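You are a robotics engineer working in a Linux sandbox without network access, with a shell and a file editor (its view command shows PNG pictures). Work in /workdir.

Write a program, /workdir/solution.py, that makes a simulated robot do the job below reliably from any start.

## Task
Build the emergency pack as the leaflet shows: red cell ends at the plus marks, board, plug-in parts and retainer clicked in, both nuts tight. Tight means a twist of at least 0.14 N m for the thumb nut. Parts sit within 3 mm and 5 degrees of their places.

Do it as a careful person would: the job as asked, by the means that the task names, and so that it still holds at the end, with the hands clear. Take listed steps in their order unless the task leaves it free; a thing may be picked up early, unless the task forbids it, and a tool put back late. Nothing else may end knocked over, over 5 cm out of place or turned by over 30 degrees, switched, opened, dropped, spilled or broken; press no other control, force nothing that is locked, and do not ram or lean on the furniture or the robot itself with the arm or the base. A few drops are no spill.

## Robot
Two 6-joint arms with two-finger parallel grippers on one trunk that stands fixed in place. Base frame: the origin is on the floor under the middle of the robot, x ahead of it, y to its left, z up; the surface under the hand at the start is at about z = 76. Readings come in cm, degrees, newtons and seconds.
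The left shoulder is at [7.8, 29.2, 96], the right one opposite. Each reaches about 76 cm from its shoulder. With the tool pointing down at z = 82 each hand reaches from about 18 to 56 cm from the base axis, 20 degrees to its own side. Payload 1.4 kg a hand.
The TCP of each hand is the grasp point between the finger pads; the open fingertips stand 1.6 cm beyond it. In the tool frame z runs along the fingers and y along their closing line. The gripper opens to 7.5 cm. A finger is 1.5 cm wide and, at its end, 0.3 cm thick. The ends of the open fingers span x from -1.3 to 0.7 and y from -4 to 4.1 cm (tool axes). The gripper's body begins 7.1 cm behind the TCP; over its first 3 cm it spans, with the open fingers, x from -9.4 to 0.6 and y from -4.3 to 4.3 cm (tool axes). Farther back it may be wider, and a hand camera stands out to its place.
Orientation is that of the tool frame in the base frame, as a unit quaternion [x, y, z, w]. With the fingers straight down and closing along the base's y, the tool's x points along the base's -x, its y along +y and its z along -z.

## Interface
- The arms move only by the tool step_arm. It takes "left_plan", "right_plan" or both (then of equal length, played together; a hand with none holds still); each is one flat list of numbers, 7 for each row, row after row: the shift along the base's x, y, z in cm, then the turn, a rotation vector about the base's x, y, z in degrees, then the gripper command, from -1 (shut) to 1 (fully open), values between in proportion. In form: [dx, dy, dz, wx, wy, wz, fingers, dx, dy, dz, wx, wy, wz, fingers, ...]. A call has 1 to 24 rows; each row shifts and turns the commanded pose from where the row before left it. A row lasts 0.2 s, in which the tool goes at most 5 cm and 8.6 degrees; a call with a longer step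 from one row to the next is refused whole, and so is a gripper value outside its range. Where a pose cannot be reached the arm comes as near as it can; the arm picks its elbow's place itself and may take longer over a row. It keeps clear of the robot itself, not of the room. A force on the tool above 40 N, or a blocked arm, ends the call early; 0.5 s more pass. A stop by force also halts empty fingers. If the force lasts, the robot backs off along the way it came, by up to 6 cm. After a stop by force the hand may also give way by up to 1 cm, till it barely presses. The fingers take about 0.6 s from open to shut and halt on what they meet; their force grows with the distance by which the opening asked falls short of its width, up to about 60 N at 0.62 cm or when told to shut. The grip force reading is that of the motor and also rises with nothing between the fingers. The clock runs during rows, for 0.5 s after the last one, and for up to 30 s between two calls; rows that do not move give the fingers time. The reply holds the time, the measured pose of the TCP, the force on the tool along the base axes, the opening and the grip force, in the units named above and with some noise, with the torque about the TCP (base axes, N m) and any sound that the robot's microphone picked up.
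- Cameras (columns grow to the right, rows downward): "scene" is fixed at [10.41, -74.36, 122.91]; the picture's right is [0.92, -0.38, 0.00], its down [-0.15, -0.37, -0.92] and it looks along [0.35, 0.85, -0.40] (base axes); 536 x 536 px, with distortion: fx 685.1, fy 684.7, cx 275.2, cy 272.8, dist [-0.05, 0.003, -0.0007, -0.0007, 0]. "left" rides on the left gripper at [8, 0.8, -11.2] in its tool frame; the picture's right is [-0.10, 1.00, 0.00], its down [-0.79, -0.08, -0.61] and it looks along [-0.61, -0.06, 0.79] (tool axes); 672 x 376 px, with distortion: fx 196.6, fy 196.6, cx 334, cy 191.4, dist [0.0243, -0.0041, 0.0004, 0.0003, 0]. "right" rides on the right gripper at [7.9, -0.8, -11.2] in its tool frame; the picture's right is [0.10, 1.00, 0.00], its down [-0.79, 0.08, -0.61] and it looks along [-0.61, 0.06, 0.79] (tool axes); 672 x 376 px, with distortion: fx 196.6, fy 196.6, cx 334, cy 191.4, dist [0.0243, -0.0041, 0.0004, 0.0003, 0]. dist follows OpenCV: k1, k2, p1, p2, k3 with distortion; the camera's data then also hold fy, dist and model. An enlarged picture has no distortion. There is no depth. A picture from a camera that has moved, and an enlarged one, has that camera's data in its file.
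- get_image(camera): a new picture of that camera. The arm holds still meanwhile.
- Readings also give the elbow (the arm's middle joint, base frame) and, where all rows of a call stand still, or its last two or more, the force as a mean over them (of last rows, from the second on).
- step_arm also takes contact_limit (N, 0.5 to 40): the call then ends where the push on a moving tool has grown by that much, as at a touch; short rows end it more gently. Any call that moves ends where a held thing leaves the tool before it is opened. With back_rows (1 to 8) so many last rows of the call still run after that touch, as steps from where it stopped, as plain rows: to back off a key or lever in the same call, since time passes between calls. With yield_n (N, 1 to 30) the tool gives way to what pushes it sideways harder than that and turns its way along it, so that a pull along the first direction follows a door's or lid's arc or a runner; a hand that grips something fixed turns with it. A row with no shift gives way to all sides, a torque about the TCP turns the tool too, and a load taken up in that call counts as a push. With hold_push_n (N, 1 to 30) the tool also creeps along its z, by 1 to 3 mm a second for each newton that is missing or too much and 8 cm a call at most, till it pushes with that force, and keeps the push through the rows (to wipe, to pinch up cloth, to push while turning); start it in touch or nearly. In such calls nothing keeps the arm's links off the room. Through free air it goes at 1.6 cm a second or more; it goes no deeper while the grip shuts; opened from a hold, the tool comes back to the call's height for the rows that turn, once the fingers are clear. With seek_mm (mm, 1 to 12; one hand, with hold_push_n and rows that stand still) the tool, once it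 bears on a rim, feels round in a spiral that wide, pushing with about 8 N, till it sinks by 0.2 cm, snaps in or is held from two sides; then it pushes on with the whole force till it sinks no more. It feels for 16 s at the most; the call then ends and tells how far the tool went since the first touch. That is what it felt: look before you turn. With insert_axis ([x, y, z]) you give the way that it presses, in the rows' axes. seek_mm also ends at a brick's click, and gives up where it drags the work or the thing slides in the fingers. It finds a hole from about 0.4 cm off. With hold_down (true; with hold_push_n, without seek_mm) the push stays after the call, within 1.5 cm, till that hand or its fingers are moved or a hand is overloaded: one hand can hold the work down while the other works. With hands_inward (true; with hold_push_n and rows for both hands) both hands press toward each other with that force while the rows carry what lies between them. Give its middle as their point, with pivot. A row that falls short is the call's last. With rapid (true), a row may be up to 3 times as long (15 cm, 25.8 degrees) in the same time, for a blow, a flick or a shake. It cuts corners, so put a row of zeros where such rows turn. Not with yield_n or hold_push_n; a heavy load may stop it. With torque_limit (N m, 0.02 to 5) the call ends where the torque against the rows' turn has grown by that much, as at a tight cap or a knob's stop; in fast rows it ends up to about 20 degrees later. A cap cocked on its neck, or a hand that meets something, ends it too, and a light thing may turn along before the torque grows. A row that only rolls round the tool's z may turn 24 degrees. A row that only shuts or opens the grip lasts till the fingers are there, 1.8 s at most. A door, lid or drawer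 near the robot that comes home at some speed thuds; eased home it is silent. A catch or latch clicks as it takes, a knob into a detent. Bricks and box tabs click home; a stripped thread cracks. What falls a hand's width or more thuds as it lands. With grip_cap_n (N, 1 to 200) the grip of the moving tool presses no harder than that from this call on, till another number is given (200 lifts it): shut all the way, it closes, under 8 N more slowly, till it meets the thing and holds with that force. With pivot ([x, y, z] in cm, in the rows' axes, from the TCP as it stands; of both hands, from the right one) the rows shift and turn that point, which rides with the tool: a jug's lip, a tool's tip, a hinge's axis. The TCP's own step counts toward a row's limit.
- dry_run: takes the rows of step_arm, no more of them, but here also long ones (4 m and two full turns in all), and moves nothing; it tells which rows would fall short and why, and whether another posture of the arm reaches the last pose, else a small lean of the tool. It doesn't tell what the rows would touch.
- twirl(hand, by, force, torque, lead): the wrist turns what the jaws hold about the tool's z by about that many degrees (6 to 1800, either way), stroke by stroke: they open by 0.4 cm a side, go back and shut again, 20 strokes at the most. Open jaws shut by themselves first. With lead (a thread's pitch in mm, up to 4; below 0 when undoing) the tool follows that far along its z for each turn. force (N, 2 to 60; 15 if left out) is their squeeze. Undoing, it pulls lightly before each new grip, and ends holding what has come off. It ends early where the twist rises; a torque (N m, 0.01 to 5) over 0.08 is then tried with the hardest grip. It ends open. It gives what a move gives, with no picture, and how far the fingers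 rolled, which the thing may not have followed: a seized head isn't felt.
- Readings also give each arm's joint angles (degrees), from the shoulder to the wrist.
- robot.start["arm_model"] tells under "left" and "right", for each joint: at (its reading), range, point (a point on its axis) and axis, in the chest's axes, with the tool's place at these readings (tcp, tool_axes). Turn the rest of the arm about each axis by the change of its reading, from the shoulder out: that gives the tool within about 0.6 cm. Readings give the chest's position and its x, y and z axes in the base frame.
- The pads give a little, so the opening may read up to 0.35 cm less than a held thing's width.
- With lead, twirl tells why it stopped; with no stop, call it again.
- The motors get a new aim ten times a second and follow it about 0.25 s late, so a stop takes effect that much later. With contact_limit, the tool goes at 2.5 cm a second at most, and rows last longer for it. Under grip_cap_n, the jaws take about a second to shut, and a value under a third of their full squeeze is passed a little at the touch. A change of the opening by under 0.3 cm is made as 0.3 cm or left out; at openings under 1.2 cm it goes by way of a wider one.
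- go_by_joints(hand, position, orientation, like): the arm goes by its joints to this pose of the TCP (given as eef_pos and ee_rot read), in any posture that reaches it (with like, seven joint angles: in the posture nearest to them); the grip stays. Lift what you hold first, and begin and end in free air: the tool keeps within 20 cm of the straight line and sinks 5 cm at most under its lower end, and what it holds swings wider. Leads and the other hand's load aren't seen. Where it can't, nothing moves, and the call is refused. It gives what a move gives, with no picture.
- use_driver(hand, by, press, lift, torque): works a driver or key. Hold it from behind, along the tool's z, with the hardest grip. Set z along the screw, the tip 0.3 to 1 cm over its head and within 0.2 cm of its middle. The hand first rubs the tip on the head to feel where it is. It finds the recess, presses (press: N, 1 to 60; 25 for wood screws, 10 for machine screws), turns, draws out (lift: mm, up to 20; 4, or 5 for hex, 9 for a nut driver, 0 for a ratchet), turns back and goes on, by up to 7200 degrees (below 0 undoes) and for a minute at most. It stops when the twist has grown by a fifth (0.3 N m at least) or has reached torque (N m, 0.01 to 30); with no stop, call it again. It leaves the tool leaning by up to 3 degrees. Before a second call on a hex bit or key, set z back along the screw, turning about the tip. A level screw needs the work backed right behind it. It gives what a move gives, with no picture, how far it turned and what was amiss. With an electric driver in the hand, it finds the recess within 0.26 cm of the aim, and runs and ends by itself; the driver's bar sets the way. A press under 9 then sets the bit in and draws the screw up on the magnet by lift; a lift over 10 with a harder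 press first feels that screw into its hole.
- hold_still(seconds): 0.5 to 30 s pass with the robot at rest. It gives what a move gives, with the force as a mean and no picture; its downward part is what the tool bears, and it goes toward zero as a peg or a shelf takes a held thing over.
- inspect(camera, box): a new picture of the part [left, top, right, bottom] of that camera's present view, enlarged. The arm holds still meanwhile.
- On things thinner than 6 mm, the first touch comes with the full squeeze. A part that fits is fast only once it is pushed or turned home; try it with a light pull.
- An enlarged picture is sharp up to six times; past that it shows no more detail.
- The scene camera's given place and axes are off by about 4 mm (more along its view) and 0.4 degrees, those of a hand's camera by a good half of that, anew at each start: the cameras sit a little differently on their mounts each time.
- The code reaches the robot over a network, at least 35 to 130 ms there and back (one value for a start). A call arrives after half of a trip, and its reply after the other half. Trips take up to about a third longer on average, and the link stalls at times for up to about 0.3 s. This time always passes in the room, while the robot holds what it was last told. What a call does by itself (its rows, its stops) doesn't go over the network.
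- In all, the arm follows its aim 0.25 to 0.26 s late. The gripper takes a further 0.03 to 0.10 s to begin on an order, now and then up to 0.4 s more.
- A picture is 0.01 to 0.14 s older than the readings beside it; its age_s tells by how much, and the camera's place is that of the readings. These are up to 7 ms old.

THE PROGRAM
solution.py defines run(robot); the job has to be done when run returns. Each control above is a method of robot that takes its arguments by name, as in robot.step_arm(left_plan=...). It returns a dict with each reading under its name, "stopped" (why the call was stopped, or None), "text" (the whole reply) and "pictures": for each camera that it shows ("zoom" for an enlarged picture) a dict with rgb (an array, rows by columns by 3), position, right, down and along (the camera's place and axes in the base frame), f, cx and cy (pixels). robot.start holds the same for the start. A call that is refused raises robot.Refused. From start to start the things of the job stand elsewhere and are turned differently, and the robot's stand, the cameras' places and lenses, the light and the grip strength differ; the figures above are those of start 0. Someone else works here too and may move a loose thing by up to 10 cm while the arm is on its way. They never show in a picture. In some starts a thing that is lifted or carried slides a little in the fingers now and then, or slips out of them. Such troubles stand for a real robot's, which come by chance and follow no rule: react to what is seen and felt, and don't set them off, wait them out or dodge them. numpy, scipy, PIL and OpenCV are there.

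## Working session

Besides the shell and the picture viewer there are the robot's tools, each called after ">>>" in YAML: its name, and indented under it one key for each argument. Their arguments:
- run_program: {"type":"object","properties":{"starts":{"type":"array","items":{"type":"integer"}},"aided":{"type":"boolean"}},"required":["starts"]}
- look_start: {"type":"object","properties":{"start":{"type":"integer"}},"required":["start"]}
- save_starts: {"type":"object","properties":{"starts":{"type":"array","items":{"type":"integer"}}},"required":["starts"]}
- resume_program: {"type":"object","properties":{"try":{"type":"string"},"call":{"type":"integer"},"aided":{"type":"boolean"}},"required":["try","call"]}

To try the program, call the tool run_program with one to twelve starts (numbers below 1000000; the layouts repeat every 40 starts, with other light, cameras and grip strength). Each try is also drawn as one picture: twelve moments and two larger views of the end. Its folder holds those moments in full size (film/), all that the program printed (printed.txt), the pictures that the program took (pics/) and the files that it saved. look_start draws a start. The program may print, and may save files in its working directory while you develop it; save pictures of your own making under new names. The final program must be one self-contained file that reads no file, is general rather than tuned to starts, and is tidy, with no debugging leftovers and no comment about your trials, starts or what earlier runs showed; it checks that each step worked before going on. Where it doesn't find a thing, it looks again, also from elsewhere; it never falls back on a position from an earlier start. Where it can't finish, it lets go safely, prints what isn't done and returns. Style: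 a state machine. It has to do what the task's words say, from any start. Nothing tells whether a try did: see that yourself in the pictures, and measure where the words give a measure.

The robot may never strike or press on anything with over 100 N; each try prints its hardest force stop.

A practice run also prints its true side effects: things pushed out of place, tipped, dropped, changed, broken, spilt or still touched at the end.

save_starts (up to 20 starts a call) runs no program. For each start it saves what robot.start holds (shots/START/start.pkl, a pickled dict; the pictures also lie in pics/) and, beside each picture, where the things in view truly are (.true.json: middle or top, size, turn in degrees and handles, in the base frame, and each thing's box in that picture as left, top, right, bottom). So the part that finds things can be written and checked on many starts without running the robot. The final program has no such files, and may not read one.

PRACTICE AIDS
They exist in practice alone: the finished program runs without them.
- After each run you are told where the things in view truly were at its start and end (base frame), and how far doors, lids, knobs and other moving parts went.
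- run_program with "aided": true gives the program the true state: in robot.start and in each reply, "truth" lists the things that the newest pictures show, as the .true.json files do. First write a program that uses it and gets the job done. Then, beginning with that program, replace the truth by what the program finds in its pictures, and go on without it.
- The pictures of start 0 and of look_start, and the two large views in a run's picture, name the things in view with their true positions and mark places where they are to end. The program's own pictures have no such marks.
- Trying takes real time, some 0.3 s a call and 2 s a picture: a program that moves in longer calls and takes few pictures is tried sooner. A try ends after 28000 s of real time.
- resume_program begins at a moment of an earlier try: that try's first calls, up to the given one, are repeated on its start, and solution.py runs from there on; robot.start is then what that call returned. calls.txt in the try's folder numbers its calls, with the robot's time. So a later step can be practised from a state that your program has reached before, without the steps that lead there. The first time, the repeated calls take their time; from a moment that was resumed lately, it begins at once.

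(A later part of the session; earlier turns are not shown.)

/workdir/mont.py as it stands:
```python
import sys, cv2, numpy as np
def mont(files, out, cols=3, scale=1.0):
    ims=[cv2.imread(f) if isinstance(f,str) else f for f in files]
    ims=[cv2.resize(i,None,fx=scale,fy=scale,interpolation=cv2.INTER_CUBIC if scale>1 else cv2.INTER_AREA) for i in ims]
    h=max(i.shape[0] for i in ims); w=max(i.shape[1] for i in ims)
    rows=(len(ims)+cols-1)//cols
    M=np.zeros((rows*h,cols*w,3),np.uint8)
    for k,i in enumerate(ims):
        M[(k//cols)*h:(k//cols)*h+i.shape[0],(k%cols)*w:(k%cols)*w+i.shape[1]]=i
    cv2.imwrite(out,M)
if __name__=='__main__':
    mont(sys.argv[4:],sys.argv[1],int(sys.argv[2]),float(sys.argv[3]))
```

View /workdir/tmp/a.png

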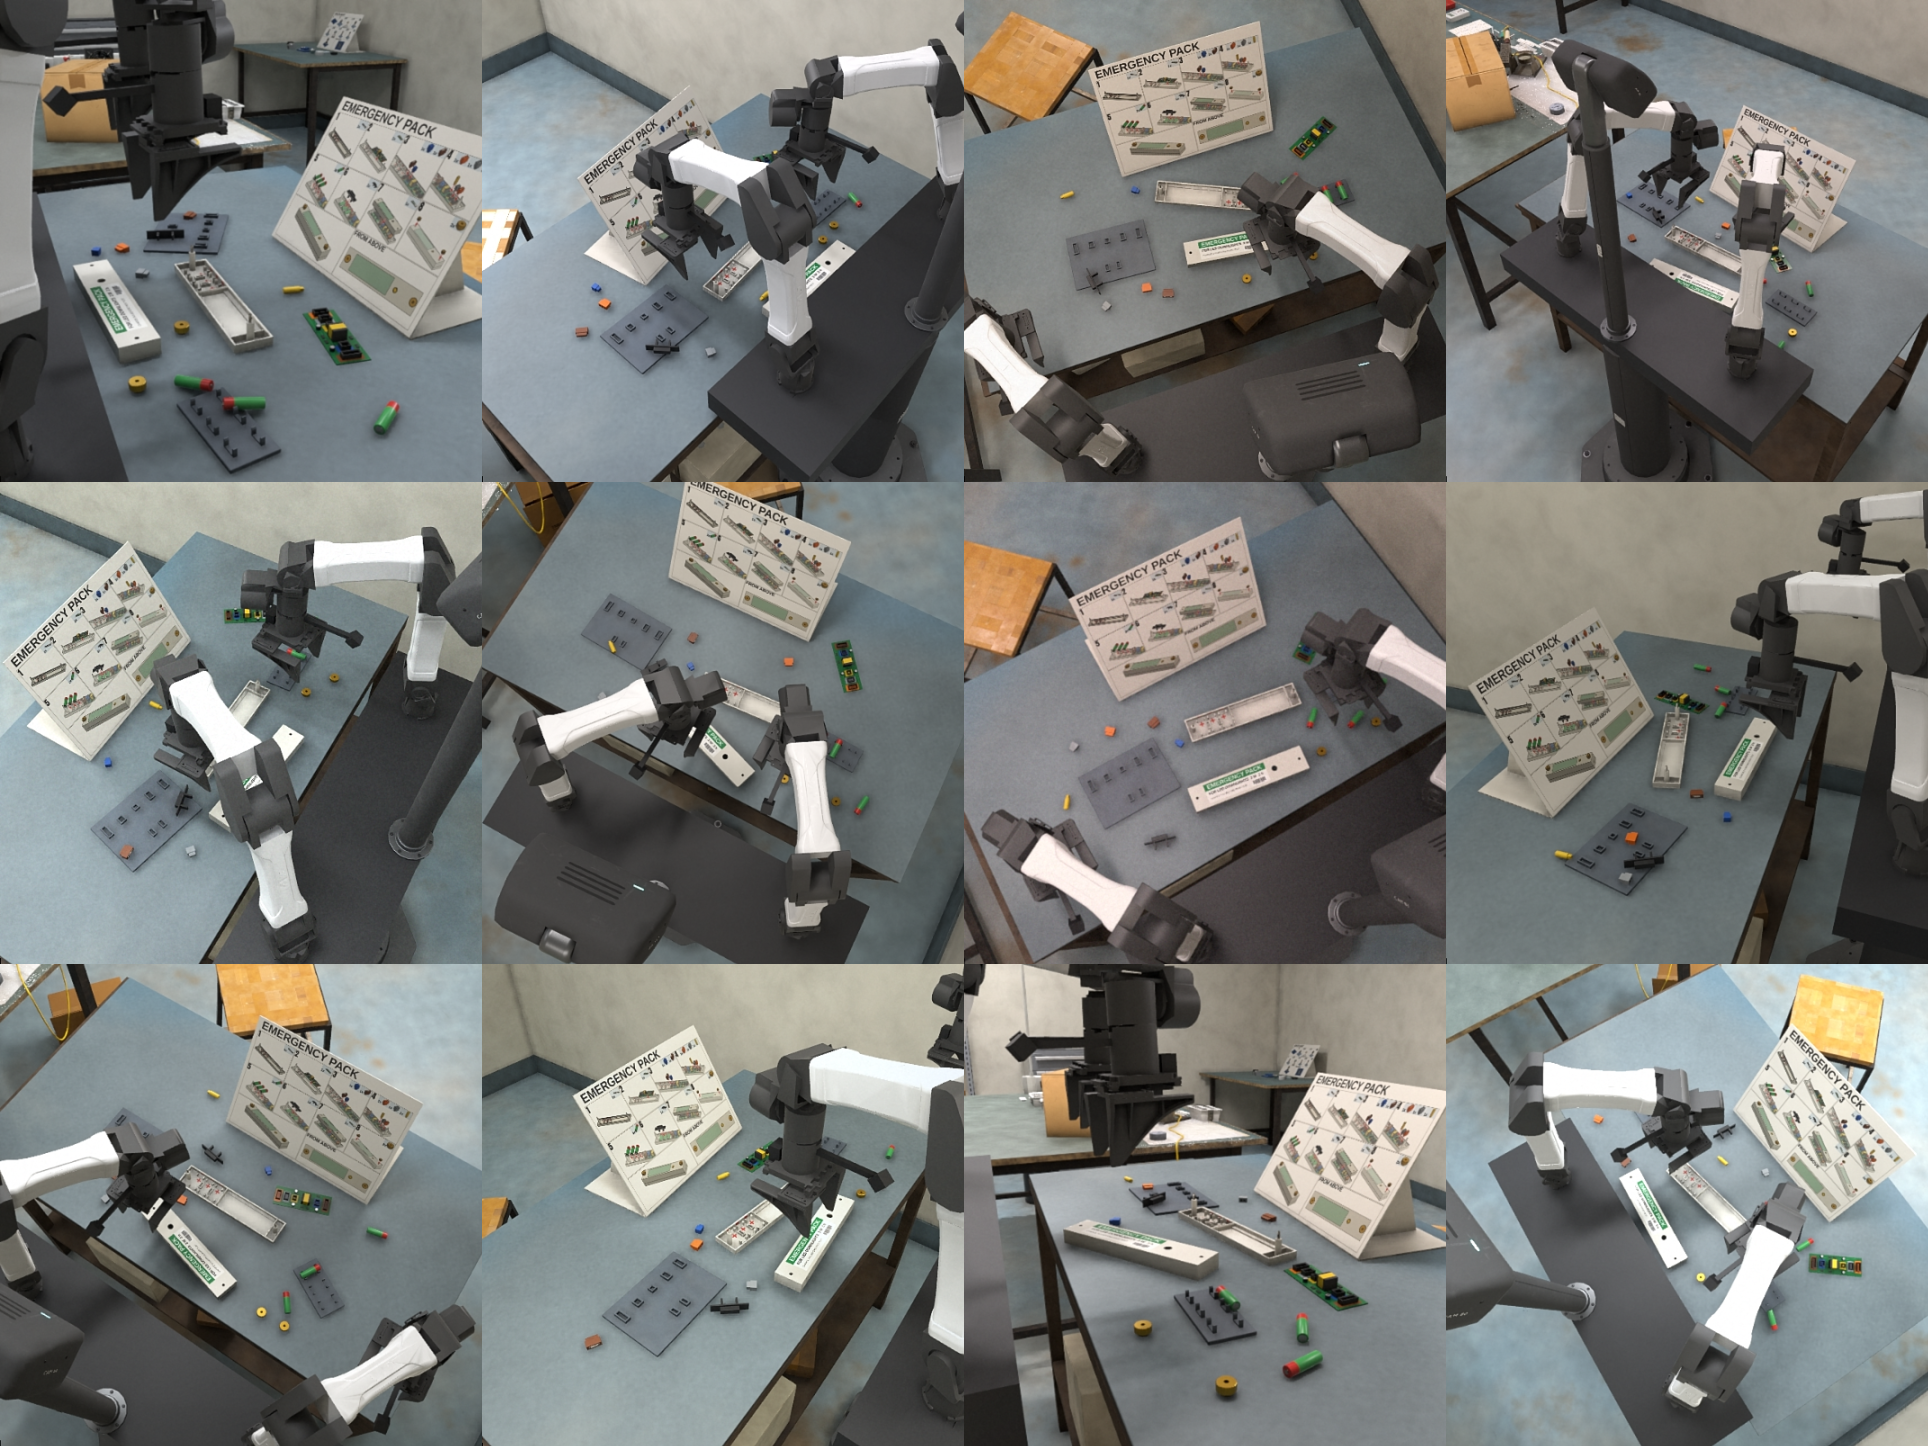

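```bash
mkdir -p /workdir/src; cd /workdir; cat > src/a_geometry.py <<'EOF'
import math

import cv2
import numpy as np
from scipy.spatial.transform import Rotation

# ---------------------------------------------------------------- geometry
# Lengths are in cm and angles in degrees. A pose is a 4 x 4 matrix.

TABLE_Z = 76.0
X, Y, Z = np.eye(3)


def unit(v):
    v = np.asarray(v, float)
    return v / max(np.linalg.norm(v), 1e-12)


def rot(vector):
    """Rotation matrix of a rotation vector."""
    return cv2.Rodrigues(np.radians(np.asarray(vector, float)))[0]


def rotvec(matrix):
    return np.degrees(Rotation.from_matrix(matrix[:3, :3]).as_rotvec())


def rx(a):
    c, s = math.cos(math.radians(a)), math.sin(math.radians(a))
    return np.array([[1, 0, 0], [0, c, -s], [0, s, c]])


def ry(a):
    c, s = math.cos(math.radians(a)), math.sin(math.radians(a))
    return np.array([[c, 0, s], [0, 1, 0], [-s, 0, c]])


def rz(a):
    c, s = math.cos(math.radians(a)), math.sin(math.radians(a))
    return np.array([[c, -s, 0], [s, c, 0], [0, 0, 1]])


def pose(position=(0, 0, 0), rotation=None):
    T = np.eye(4)
    T[:3, 3] = position
    if rotation is not None:
        T[:3, :3] = rotation
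    return T


def inv(T):
    return pose(-T[:3, :3].T @ T[:3, 3], T[:3, :3].T)


def apply(T, points):
    return np.asarray(points, float) @ T[:3, :3].T + T[:3, 3]


def shifted(T, by):
    return pose(T[:3, 3] + by, T[:3, :3])


def gap(A, B):
    """Shift and turn, in the outer axes, that take pose A to pose B."""
    return B[:3, 3] - A[:3, 3], rotvec(B[:3, :3] @ A[:3, :3].T)


def wrap(angle):
    return (angle + 180.0) % 360.0 - 180.0


def heading(v):
    return math.degrees(math.atan2(v[1], v[0]))


def angle_between(a, b):
    return math.degrees(math.acos(np.clip(unit(a) @ unit(b), -1, 1)))


def tool_down(yaw=0.0, lean=0.0):
    """Tool axes with the camera behind the heading `yaw`; `lean` swings the fingers ahead."""
    return rz(yaw) @ ry(180.0 - lean)


# -------------------------------------------------------------- kinematics

SIDE = {"left": -1.0, "right": 1.0}
JOINT_LOW = np.array([-148.0, -88.0, 20.0, -88.0, 2.0, -118.0])
JOINT_HIGH = np.array([173.0, 118.0, 175.0, 88.0, 178.0, 118.0])
SHOULDER_OUT, UPPER_ARM, WRIST_LINK = 2.0, 26.4, 7.4
FOREARM = np.array([-6.0, 0.0, 24.5])
WRIST_TO_TCP = np.array([4.45, 0.0, 16.6])


def arm_base(side):
    return np.array([6.0, -30.0 * SIDE[side], 96.0])


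def arm_frames(side, q):
    """Places and axes of the six joints, and the pose of the tool."""
    s = SIDE[side]
    R1 = rz(s * q[0])
    R2, R3, R4 = (R1 @ ry(sum(q[1:k])) for k in (2, 3, 4))
    R5 = R4 @ rx(s * (q[4] - 90.0))
    R6 = R5 @ rz(s * q[5])
    p1 = arm_base(side)
    p2 = p1 + R1[:, 0] * SHOULDER_OUT
    p3 = p2 + R2[:, 2] * UPPER_ARM
    p4 = p3 + R3 @ FOREARM
    p5 = p4 + R4[:, 2] * WRIST_LINK
    points = np.array([p1, p2, p3, p4, p5, p5])
    axes = np.array([s * Z, R1[:, 1], R1[:, 1], R1[:, 1], s * R4[:, 0], s * R5[:, 2]])
    return points, axes, pose(p5 + R6 @ WRIST_TO_TCP, R6)


def forward(side, q):
    return arm_frames(side, q)[2]


def inverse(side, T):
    """Joint angles (elbow up) for a tool pose, or None beyond the arm's length."""
    s = SIDE[side]
    wrist = T[:3, 3] - T[:3, :3] @ WRIST_TO_TCP - arm_base(side)
    azimuth = heading(wrist)
    local = rz(-azimuth) @ T[:3, :3]
    swing = -math.degrees(math.asin(np.clip(local[1, 2], -1, 1)))
    pitch = math.degrees(math.atan2(local[0, 2], local[2, 2])) % 360.0
    rest = rx(-swing) @ ry(-pitch) @ local
    roll = heading(rest[:, 0])
    out = math.hypot(wrist[0], wrist[1]) - SHOULDER_OUT - WRIST_LINK * math.sin(math.radians(pitch))
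    up = wrist[2] - WRIST_LINK * math.cos(math.radians(pitch))
    fore = float(np.linalg.norm(FOREARM))
    cosine = (out * out + up * up - UPPER_ARM ** 2 - fore ** 2) / (2 * UPPER_ARM * fore)
    if abs(cosine) > 1:
        return None
    bend = math.acos(cosine)
    q2 = math.degrees(math.atan2(out, up)
                      - math.atan2(fore * math.sin(bend), UPPER_ARM + fore * math.cos(bend)))
    q3 = math.degrees(bend - math.atan2(FOREARM[0], FOREARM[2]))
    return np.array([s * azimuth, q2, q3, pitch - q2 - q3, 90.0 + s * swing, s * roll])


def joint_room(side, T):
    """Degrees left to the nearest joint limit at a tool pose; negative where out of reach."""
    q = inverse(side, T)
    if q is None:
        return -99.0
    return float(min((q - JOINT_LOW).min(), (JOINT_HIGH - q).min()))
EOF
cat > devlib.py <<'EOF'
"""Development helpers: load all src parts into one namespace."""
import glob, os
def load(ns, upto=None):
    for f in sorted(glob.glob('/workdir/src/*.py')):
        exec(compile(open(f).read(), f, 'exec'), ns)
        if upto and os.path.basename(f).startswith(upto): break
EOF
cat > tmp/t1.py <<'EOF'
import sys; sys.path.insert(0,'/workdir')
import devlib, pickle; devlib.load(globals())
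np.set_printoptions(precision=2,suppress=True)
for i in (0,2,5,13):
    s=pickle.load(open(f'/workdir/shots/{i}/start.pkl','rb'))
    for side in SIDE:
        q=np.array(s['arm_model'][side]['at'])[[0,1,3,4,5,6]]
        T=forward(side,q); print(side,T[:3,3]-s[side+'_eef_pos'], rotvec(T[:3,:3].T@Rotation.from_quat(s[side+'_ee_rot']).as_matrix()), inverse(side,T)-q)
        p=s['pictures'][side]; C=pose(p['position'],np.array([p['right'],p['down'],p['along']]).T)
        print('   cam',(inv(T)@C)[:3].ravel(), p['f'],p['cx'],p['cy'],p['dist'])
q=np.array([30,40,70,30,50,-70.]);print(inverse('left',forward('left',q)),inverse('right',forward('right',q)))
print(s['pictures']['left'].keys())
EOF
python3 tmp/t1.py
```

```text
left [-0.06  0.    0.02] [0.   0.03 0.  ] [ 0. -0.  0. -0.  0.  0.]
   cam [ -0.1   -0.79  -0.61   7.96   1.    -0.08  -0.06   0.77   0.    -0.61
   0.79 -11.18] 196.6 334.0 191.4 [ 0.02 -0.    0.    0.    0.  ]
right [-0.05 -0.02  0.03] [-0.02 -0.03 -0.01] [ 0. -0.  0. -0.  0.  0.]
   cam [  0.1   -0.79  -0.61   7.84   1.     0.08   0.06  -0.79   0.    -0.61
   0.79 -11.23] 196.6 334.0 191.4 [ 0.02 -0.    0.    0.    0.  ]
left [-0.04 -0.    0.02] [ 0.09 -0.01 -0.01] [-0. -0.  0. -0.  0. -0.]
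   cam [ -0.1   -0.79  -0.61   7.92   1.    -0.08  -0.06   0.73  -0.    -0.61
   0.79 -11.18] 196.6 334.0 191.4 [ 0.02 -0.    0.    0.    0.  ]
right [-0.04 -0.03  0.04] [-0.05  0.04 -0.01] [-0.  0. -0.  0.  0. -0.]
   cam [  0.1   -0.79  -0.61   7.88   1.     0.08   0.06  -0.73  -0.    -0.61
   0.79 -11.22] 196.6 334.0 191.4 [ 0.02 -0.    0.    0.    0.  ]
left [-0.05 -0.01  0.04] [ 0.03 -0.01  0.04] [ 0. -0.  0. -0.  0.  0.]
   cam [ -0.1   -0.79  -0.61   7.9    1.    -0.08  -0.06   0.83   0.    -0.61
   0.79 -11.17] 196.6 334.0 191.4 [ 0.02 -0.    0.    0.    0.  ]
right [-0.07  0.01  0.03] [-0.05  0.02  0.01] [-0. -0.  0. -0.  0. -0.]
   cam [  0.1   -0.79  -0.61   7.92   1.     0.08   0.06  -0.8    0.    -0.61
   0.79 -11.21] 196.6 334.0 191.4 [ 0.02 -0.    0.    0.    0.  ]
left [-0.03  0.02  0.04] [ 0.08 -0.06 -0.01] [-0. -0.  0.  0.  0. -0.]
   cam [ -0.1   -0.79  -0.61   7.97   1.    -0.08  -0.06   0.76  -0.    -0.61
   0.79 -11.15] 196.6 334.0 191.4 [ 0.02 -0.    0.    0.    0.  ]
right [-0.07 -0.    0.03] [-0.03  0.04  0.08] [-0. -0.  0. -0.  0. -0.]
   cam [  0.1   -0.79  -0.61   7.85   1.     0.08   0.06  -0.8   -0.    -0.61
   0.79 -11.22] 196.6 334.0 191.4 [ 0.02 -0.    0.    0.    0.  ]
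[ 30.  40.  70.  30.  50. -70.] [ 30.  40.  70.  30.  50. -70.]
dict_keys(['position', 'right', 'down', 'along', 'f', 'cx', 'cy', 'fy', 'dist', 'model', 'age_s', 'rgb'])
```

```bash
cd /workdir; cat > exlib.py <<'EOF'
"""Helpers for experiments only."""
import sys, pickle, time
sys.path.insert(0,'/workdir')
import devlib; devlib.load(globals(),'a_')
np.set_printoptions(precision=2,suppress=True,linewidth=200)
def mount(side):
    R=rz(5.7*-SIDE[side])@np.array([[0,-math.cos(math.radians(37.7)),-math.sin(math.radians(37.7))],[1,0,0],[0,-math.sin(math.radians(37.7)),math.cos(math.radians(37.7))]])
    return pose([7.93,-0.78*SIDE[side],-11.2],R)
class Ex:
    def __init__(s,robot):
        s.robot=robot; s.r=dict(robot.start); s.log=[]; s.grip={k:(1.0 if s.r[k+'_opening']>7 else -1.0) for k in SIDE}
        s.cmd={k:s.pose(k) for k in SIDE}; s.truth={}; s.upd(robot.start)
    def upd(s,r):
        s.r.update(r)
        for t in r.get('truth',[]): s.truth.setdefault(t['name'],[]); s.truth[t['name']]=[u for u in s.truth[t['name']] if t['name'] in('battery cell','thumb nut') and np.linalg.norm(np.subtract(u['centre'],t['centre']))>1]+[t]
        return r
    def pose(s,side): return pose(s.r[side+'_eef_pos'],Rotation.from_quat(s.r[side+'_ee_rot']).as_matrix())
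    def q(s,side): return np.array(s.r[side+'_joint angles'])[[0,1,3,4,5,6]]
    def rows(s,side,poses,**k):
        for i in range(0,len(poses),24):
            plan=[]
            for P in poses[i:i+24]:
                d,w=gap(s.cmd[side],P); plan+=[*map(float,d),*map(float,w),float(s.grip[side])]; s.cmd[side]=P
            r=s.upd(s.robot.step_arm(**{side+'_plan':plan},**k))
            extra=[l for l in r['text'].split('\n') if not l.startswith(('t:','left_','right_','chest','left joints','right joints'))]
            if extra or r['stopped']: print('   !',r['stopped'],extra)
            if r['stopped']: s.cmd[side]=s.pose(side); return r
        return r
    def line(s,side,T,step=3.0,turn=7.0,**k):
        A=s.cmd[side]; d,w=gap(A,T); n=max(1,int(math.ceil(max(np.linalg.norm(d)/step,np.linalg.norm(w)/turn))))
        return s.rows(side,[pose(A[:3,3]+d*f,rot(w*f)@A[:3,:3]) for f in np.arange(1,n+1)/n],**k)
    def joint(s,side,T):
        q0=inverse(side,s.cmd[side]); q1=inverse(side,T); n=1
        if joint_room(side,T)<0: print('unreachable',side,T[:3,3],q1); return None
        while True:
            P=[forward(side,q0+(q1-q0)*f) for f in np.arange(n+1)/n]
            if all(np.linalg.norm(gap(a,b)[0])<4.5 and np.linalg.norm(gap(a,b)[1])<8 for a,b in zip(P,P[1:])): break
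            n+=1
        return s.rows(side,P[1:])
    def fingers(s,side,g,**k):
        s.grip[side]=g; return s.rows(side,[s.cmd[side]],**k)
    def snap(s,side,tag,point=None,zoom=1):
        if point is None and zoom==1: r=s.upd(s.robot.get_image(camera=side)); p=r['pictures'][side]
        else:
            c=apply(inv(s.pose(side)@mount(side)),point); u,v=334+196.6*c[0]/c[2],191.4+196.6*c[1]/c[2]
            w,h=672/zoom,376/zoom; l=float(np.clip(u-w/2,0,672-w)); t=float(np.clip(v-h/2,0,376-h))
            r=s.upd(s.robot.inspect(camera=side,box=[int(l),int(t),int(l+w),int(t+h)])); p=r['pictures']['zoom']
        s.log.append(dict(tag=tag,side=side,pic=p,T=s.pose(side),q=s.q(side),opening=s.r[side+'_opening'],truth=r.get('truth'),read={k:v for k,v in s.r.items() if k.startswith(('left','right'))}))
        cv2.imwrite(f'{len(s.log)-1:03d}_{tag}.png',p['rgb'][:,:,::-1]); return p
    def save(s): pickle.dump(s.log,open('log.pkl','wb'))
EOF
cat > solution.py <<'EOF'
import sys; sys.path.insert(0,'/workdir')
from exlib import *
def run(robot):
    e=Ex(robot)
    def view(side,name,point,yaw,lean,dist,zooms,off=25):
        R=tool_down(yaw,lean); M=mount(side); C=R@M[:3,:3]
        d=C@np.array([0,-math.sin(math.radians(off)),math.cos(math.radians(off))])
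        T=pose(np.array(point)-d*dist-R@M[:3,3],R)
        if T[2,3]<83.5: print('low',name,T[:3,3]); return
        if e.joint(side,T) is None: return
        e.robot.hold_still(seconds=0.5)
        for z in zooms: e.snap(side,f'{name}_{yaw}_{z}',None if z==1 else point,z)
    e.joint('right',pose([25,-40,98],tool_down(0)))
    for yaw in (0,-60,-120,50):
        view('left','case',[39.2,5.8,77],yaw,0,21,(1,))
        view('left','bay',[39.2,13.5,77],yaw,0,19,(4,))
    for yaw in (0,-70,70):
        view('left','ret',[38.3,32.8,77.5],yaw,0,19,(5,))
        view('left','fuse',[46.2,42.2,77.1],yaw,0,19.5,(6,))
        view('left','block',[43.8,35.4,77],yaw,0,20,(2,))
        view('left','main',[29.5,31.7,76.5],yaw,0,19,(6,))
    e.joint('left',pose([25,40,98],tool_down(0)))
    for yaw in (0,60,120,-40):
        view('right','board',[51.4,-9.4,77],yaw,8,20,(1,3))
    # the grippers seen by each other
    e.joint('right',pose([28,-30,98],tool_down(0)))
    e.joint('left',pose([36,6,88],tool_down(0)))
    for g in (1,-1):
        e.fingers('left',g); e.snap('left',f'own{g}',e.pose('left')[:3,3],2.5)
        e.joint('right',pose([36,-10,90],tool_down(90,40)))
        e.snap('right',f'side{g}'); e.snap('right',f'sidez{g}',e.pose('left')[:3,3],5)
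    e.joint('left',pose([36,6,88],tool_down(-90)))
    for g in (-1,1):
        e.fingers('left',g)
        e.snap('right',f'back{g}'); e.snap('right',f'backz{g}',e.pose('left')[:3,3],4)
    e.save()
EOF
```

```text
(no output)
```

>>> run_program:
  starts: [0]
  aided: true

```text
start 0: the program ran to its end; ended at 90 s after 85 calls; force stops 0; side effects: none; picture: runs/004_start0/film.png
truly, at the start (base frame, cm): pack case middle [39.2, 5.8, 78.5], turned -90.0 degrees; battery cell middle [28.8, -13.8, 77.0], turned -136.0 degrees; battery cell middle [32.8, -20.2, 77.3], turned 76.0 degrees; battery cell middle [47.4, -28.1, 76.7], turned -54.0 degrees; pack cover middle [23.3, 9.3, 77.3], turned 94.0 degrees; control board middle [51.4, -9.4, 77.0], turned 81.0 degrees; fuse carrier middle [46.2, 42.2, 77.1], turned -42.0 degrees; current selector middle [24.9, 32.3, 76.6], turned 60.0 degrees; test button middle [51.8, 4.7, 76.5], turned -12.0 degrees; lamp terminal middle [30.6, 19.8, 76.5], turned -35.0 degrees; mains terminal middle [29.5, 31.7, 76.5], turned -156.0 degrees; cell retainer middle [38.3, 32.8, 77.5], turned 163.0 degrees; thumb nut middle [31.4, -0.1, 76.6], turned -91.0 degrees; thumb nut middle [22.3, -11.1, 76.6], turned -122.0 degrees; cell rest middle [29.9, -22.1, 76.8], turned -81.0 degrees; kitting block middle [43.8, 35.4, 76.6], turned -117.0 degrees
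truly, at the end (base frame, cm): pack case middle [39.2, 5.8, 78.5], turned -90.0 degrees; battery cell middle [28.8, -13.8, 77.0], turned -136.0 degrees; battery cell middle [32.8, -20.2, 77.3], turned 76.0 degrees; battery cell middle [47.4, -28.1, 76.7], turned -54.0 degrees; pack cover middle [23.3, 9.3, 77.3], turned 94.0 degrees; control board middle [51.4, -9.4, 77.0], turned 81.0 degrees; fuse carrier middle [46.2, 42.2, 77.1], turned -42.0 degrees; current selector middle [24.9, 32.3, 76.6], turned 60.0 degrees; test button middle [51.8, 4.7, 76.5], turned -12.0 degrees; lamp terminal middle [30.6, 19.8, 76.5], turned -35.0 degrees; mains terminal middle [29.5, 31.7, 76.5], turned -156.0 degrees; cell retainer middle [38.3, 32.8, 77.5], turned 163.0 degrees; thumb nut middle [31.4, -0.1, 76.6], turned -91.0 degrees; thumb nut middle [22.3, -11.1, 76.6], turned -122.0 degrees; cell rest middle [29.9, -22.1, 76.8], turned -81.0 degrees; leaflet middle [69.0, 6.9, 89.3], turned -87.0 degrees
unreachable right [53.76 -9.06 85.72] None
unreachable right [52.28 -7.18 85.72] None
unreachable right [ 53.43 -10.66  85.72] None
```

```bash
cd /workdir; d=$(ls -d runs/* | tail -1); echo $d; ls $d | tr '\n' ' '
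```

```text
runs/004_start0
000_case_0_1.png 001_bay_0_4.png 002_case_-60_1.png 003_bay_-60_4.png 004_case_-120_1.png 005_bay_-120_4.png 006_case_50_1.png 007_bay_50_4.png 008_ret_0_5.png 009_fuse_0_6.png 010_block_0_2.png 011_main_0_6.png 012_ret_-70_5.png 013_fuse_-70_6.png 014_block_-70_2.png 015_main_-70_6.png 016_ret_70_5.png 017_fuse_70_6.png 018_block_70_2.png 019_main_70_6.png 020_board_120_1.png 021_board_120_3.png 022_own1.png 023_side1.png 024_sidez1.png 025_own-1.png 026_side-1.png 027_sidez-1.png 028_back-1.png 029_backz-1.png 030_back1.png 031_backz1.png calls.txt film film.png log.pkl pics printed.txt solution.py 
```

```bash
cd /workdir; d=runs/004_start0; python3 mont.py tmp/g.png 3 0.9 $d/022* $d/025* $d/023* $d/024* $d/026* $d/027* $d/028* $d/029* $d/031*; python3 mont.py tmp/h.png 3 0.9 $d/000* $d/001* $d/003* $d/008* $d/012* $d/016* $d/009* $d/013* $d/015* $d/010* $d/020* $d/021*
```

```text
(no output)
```

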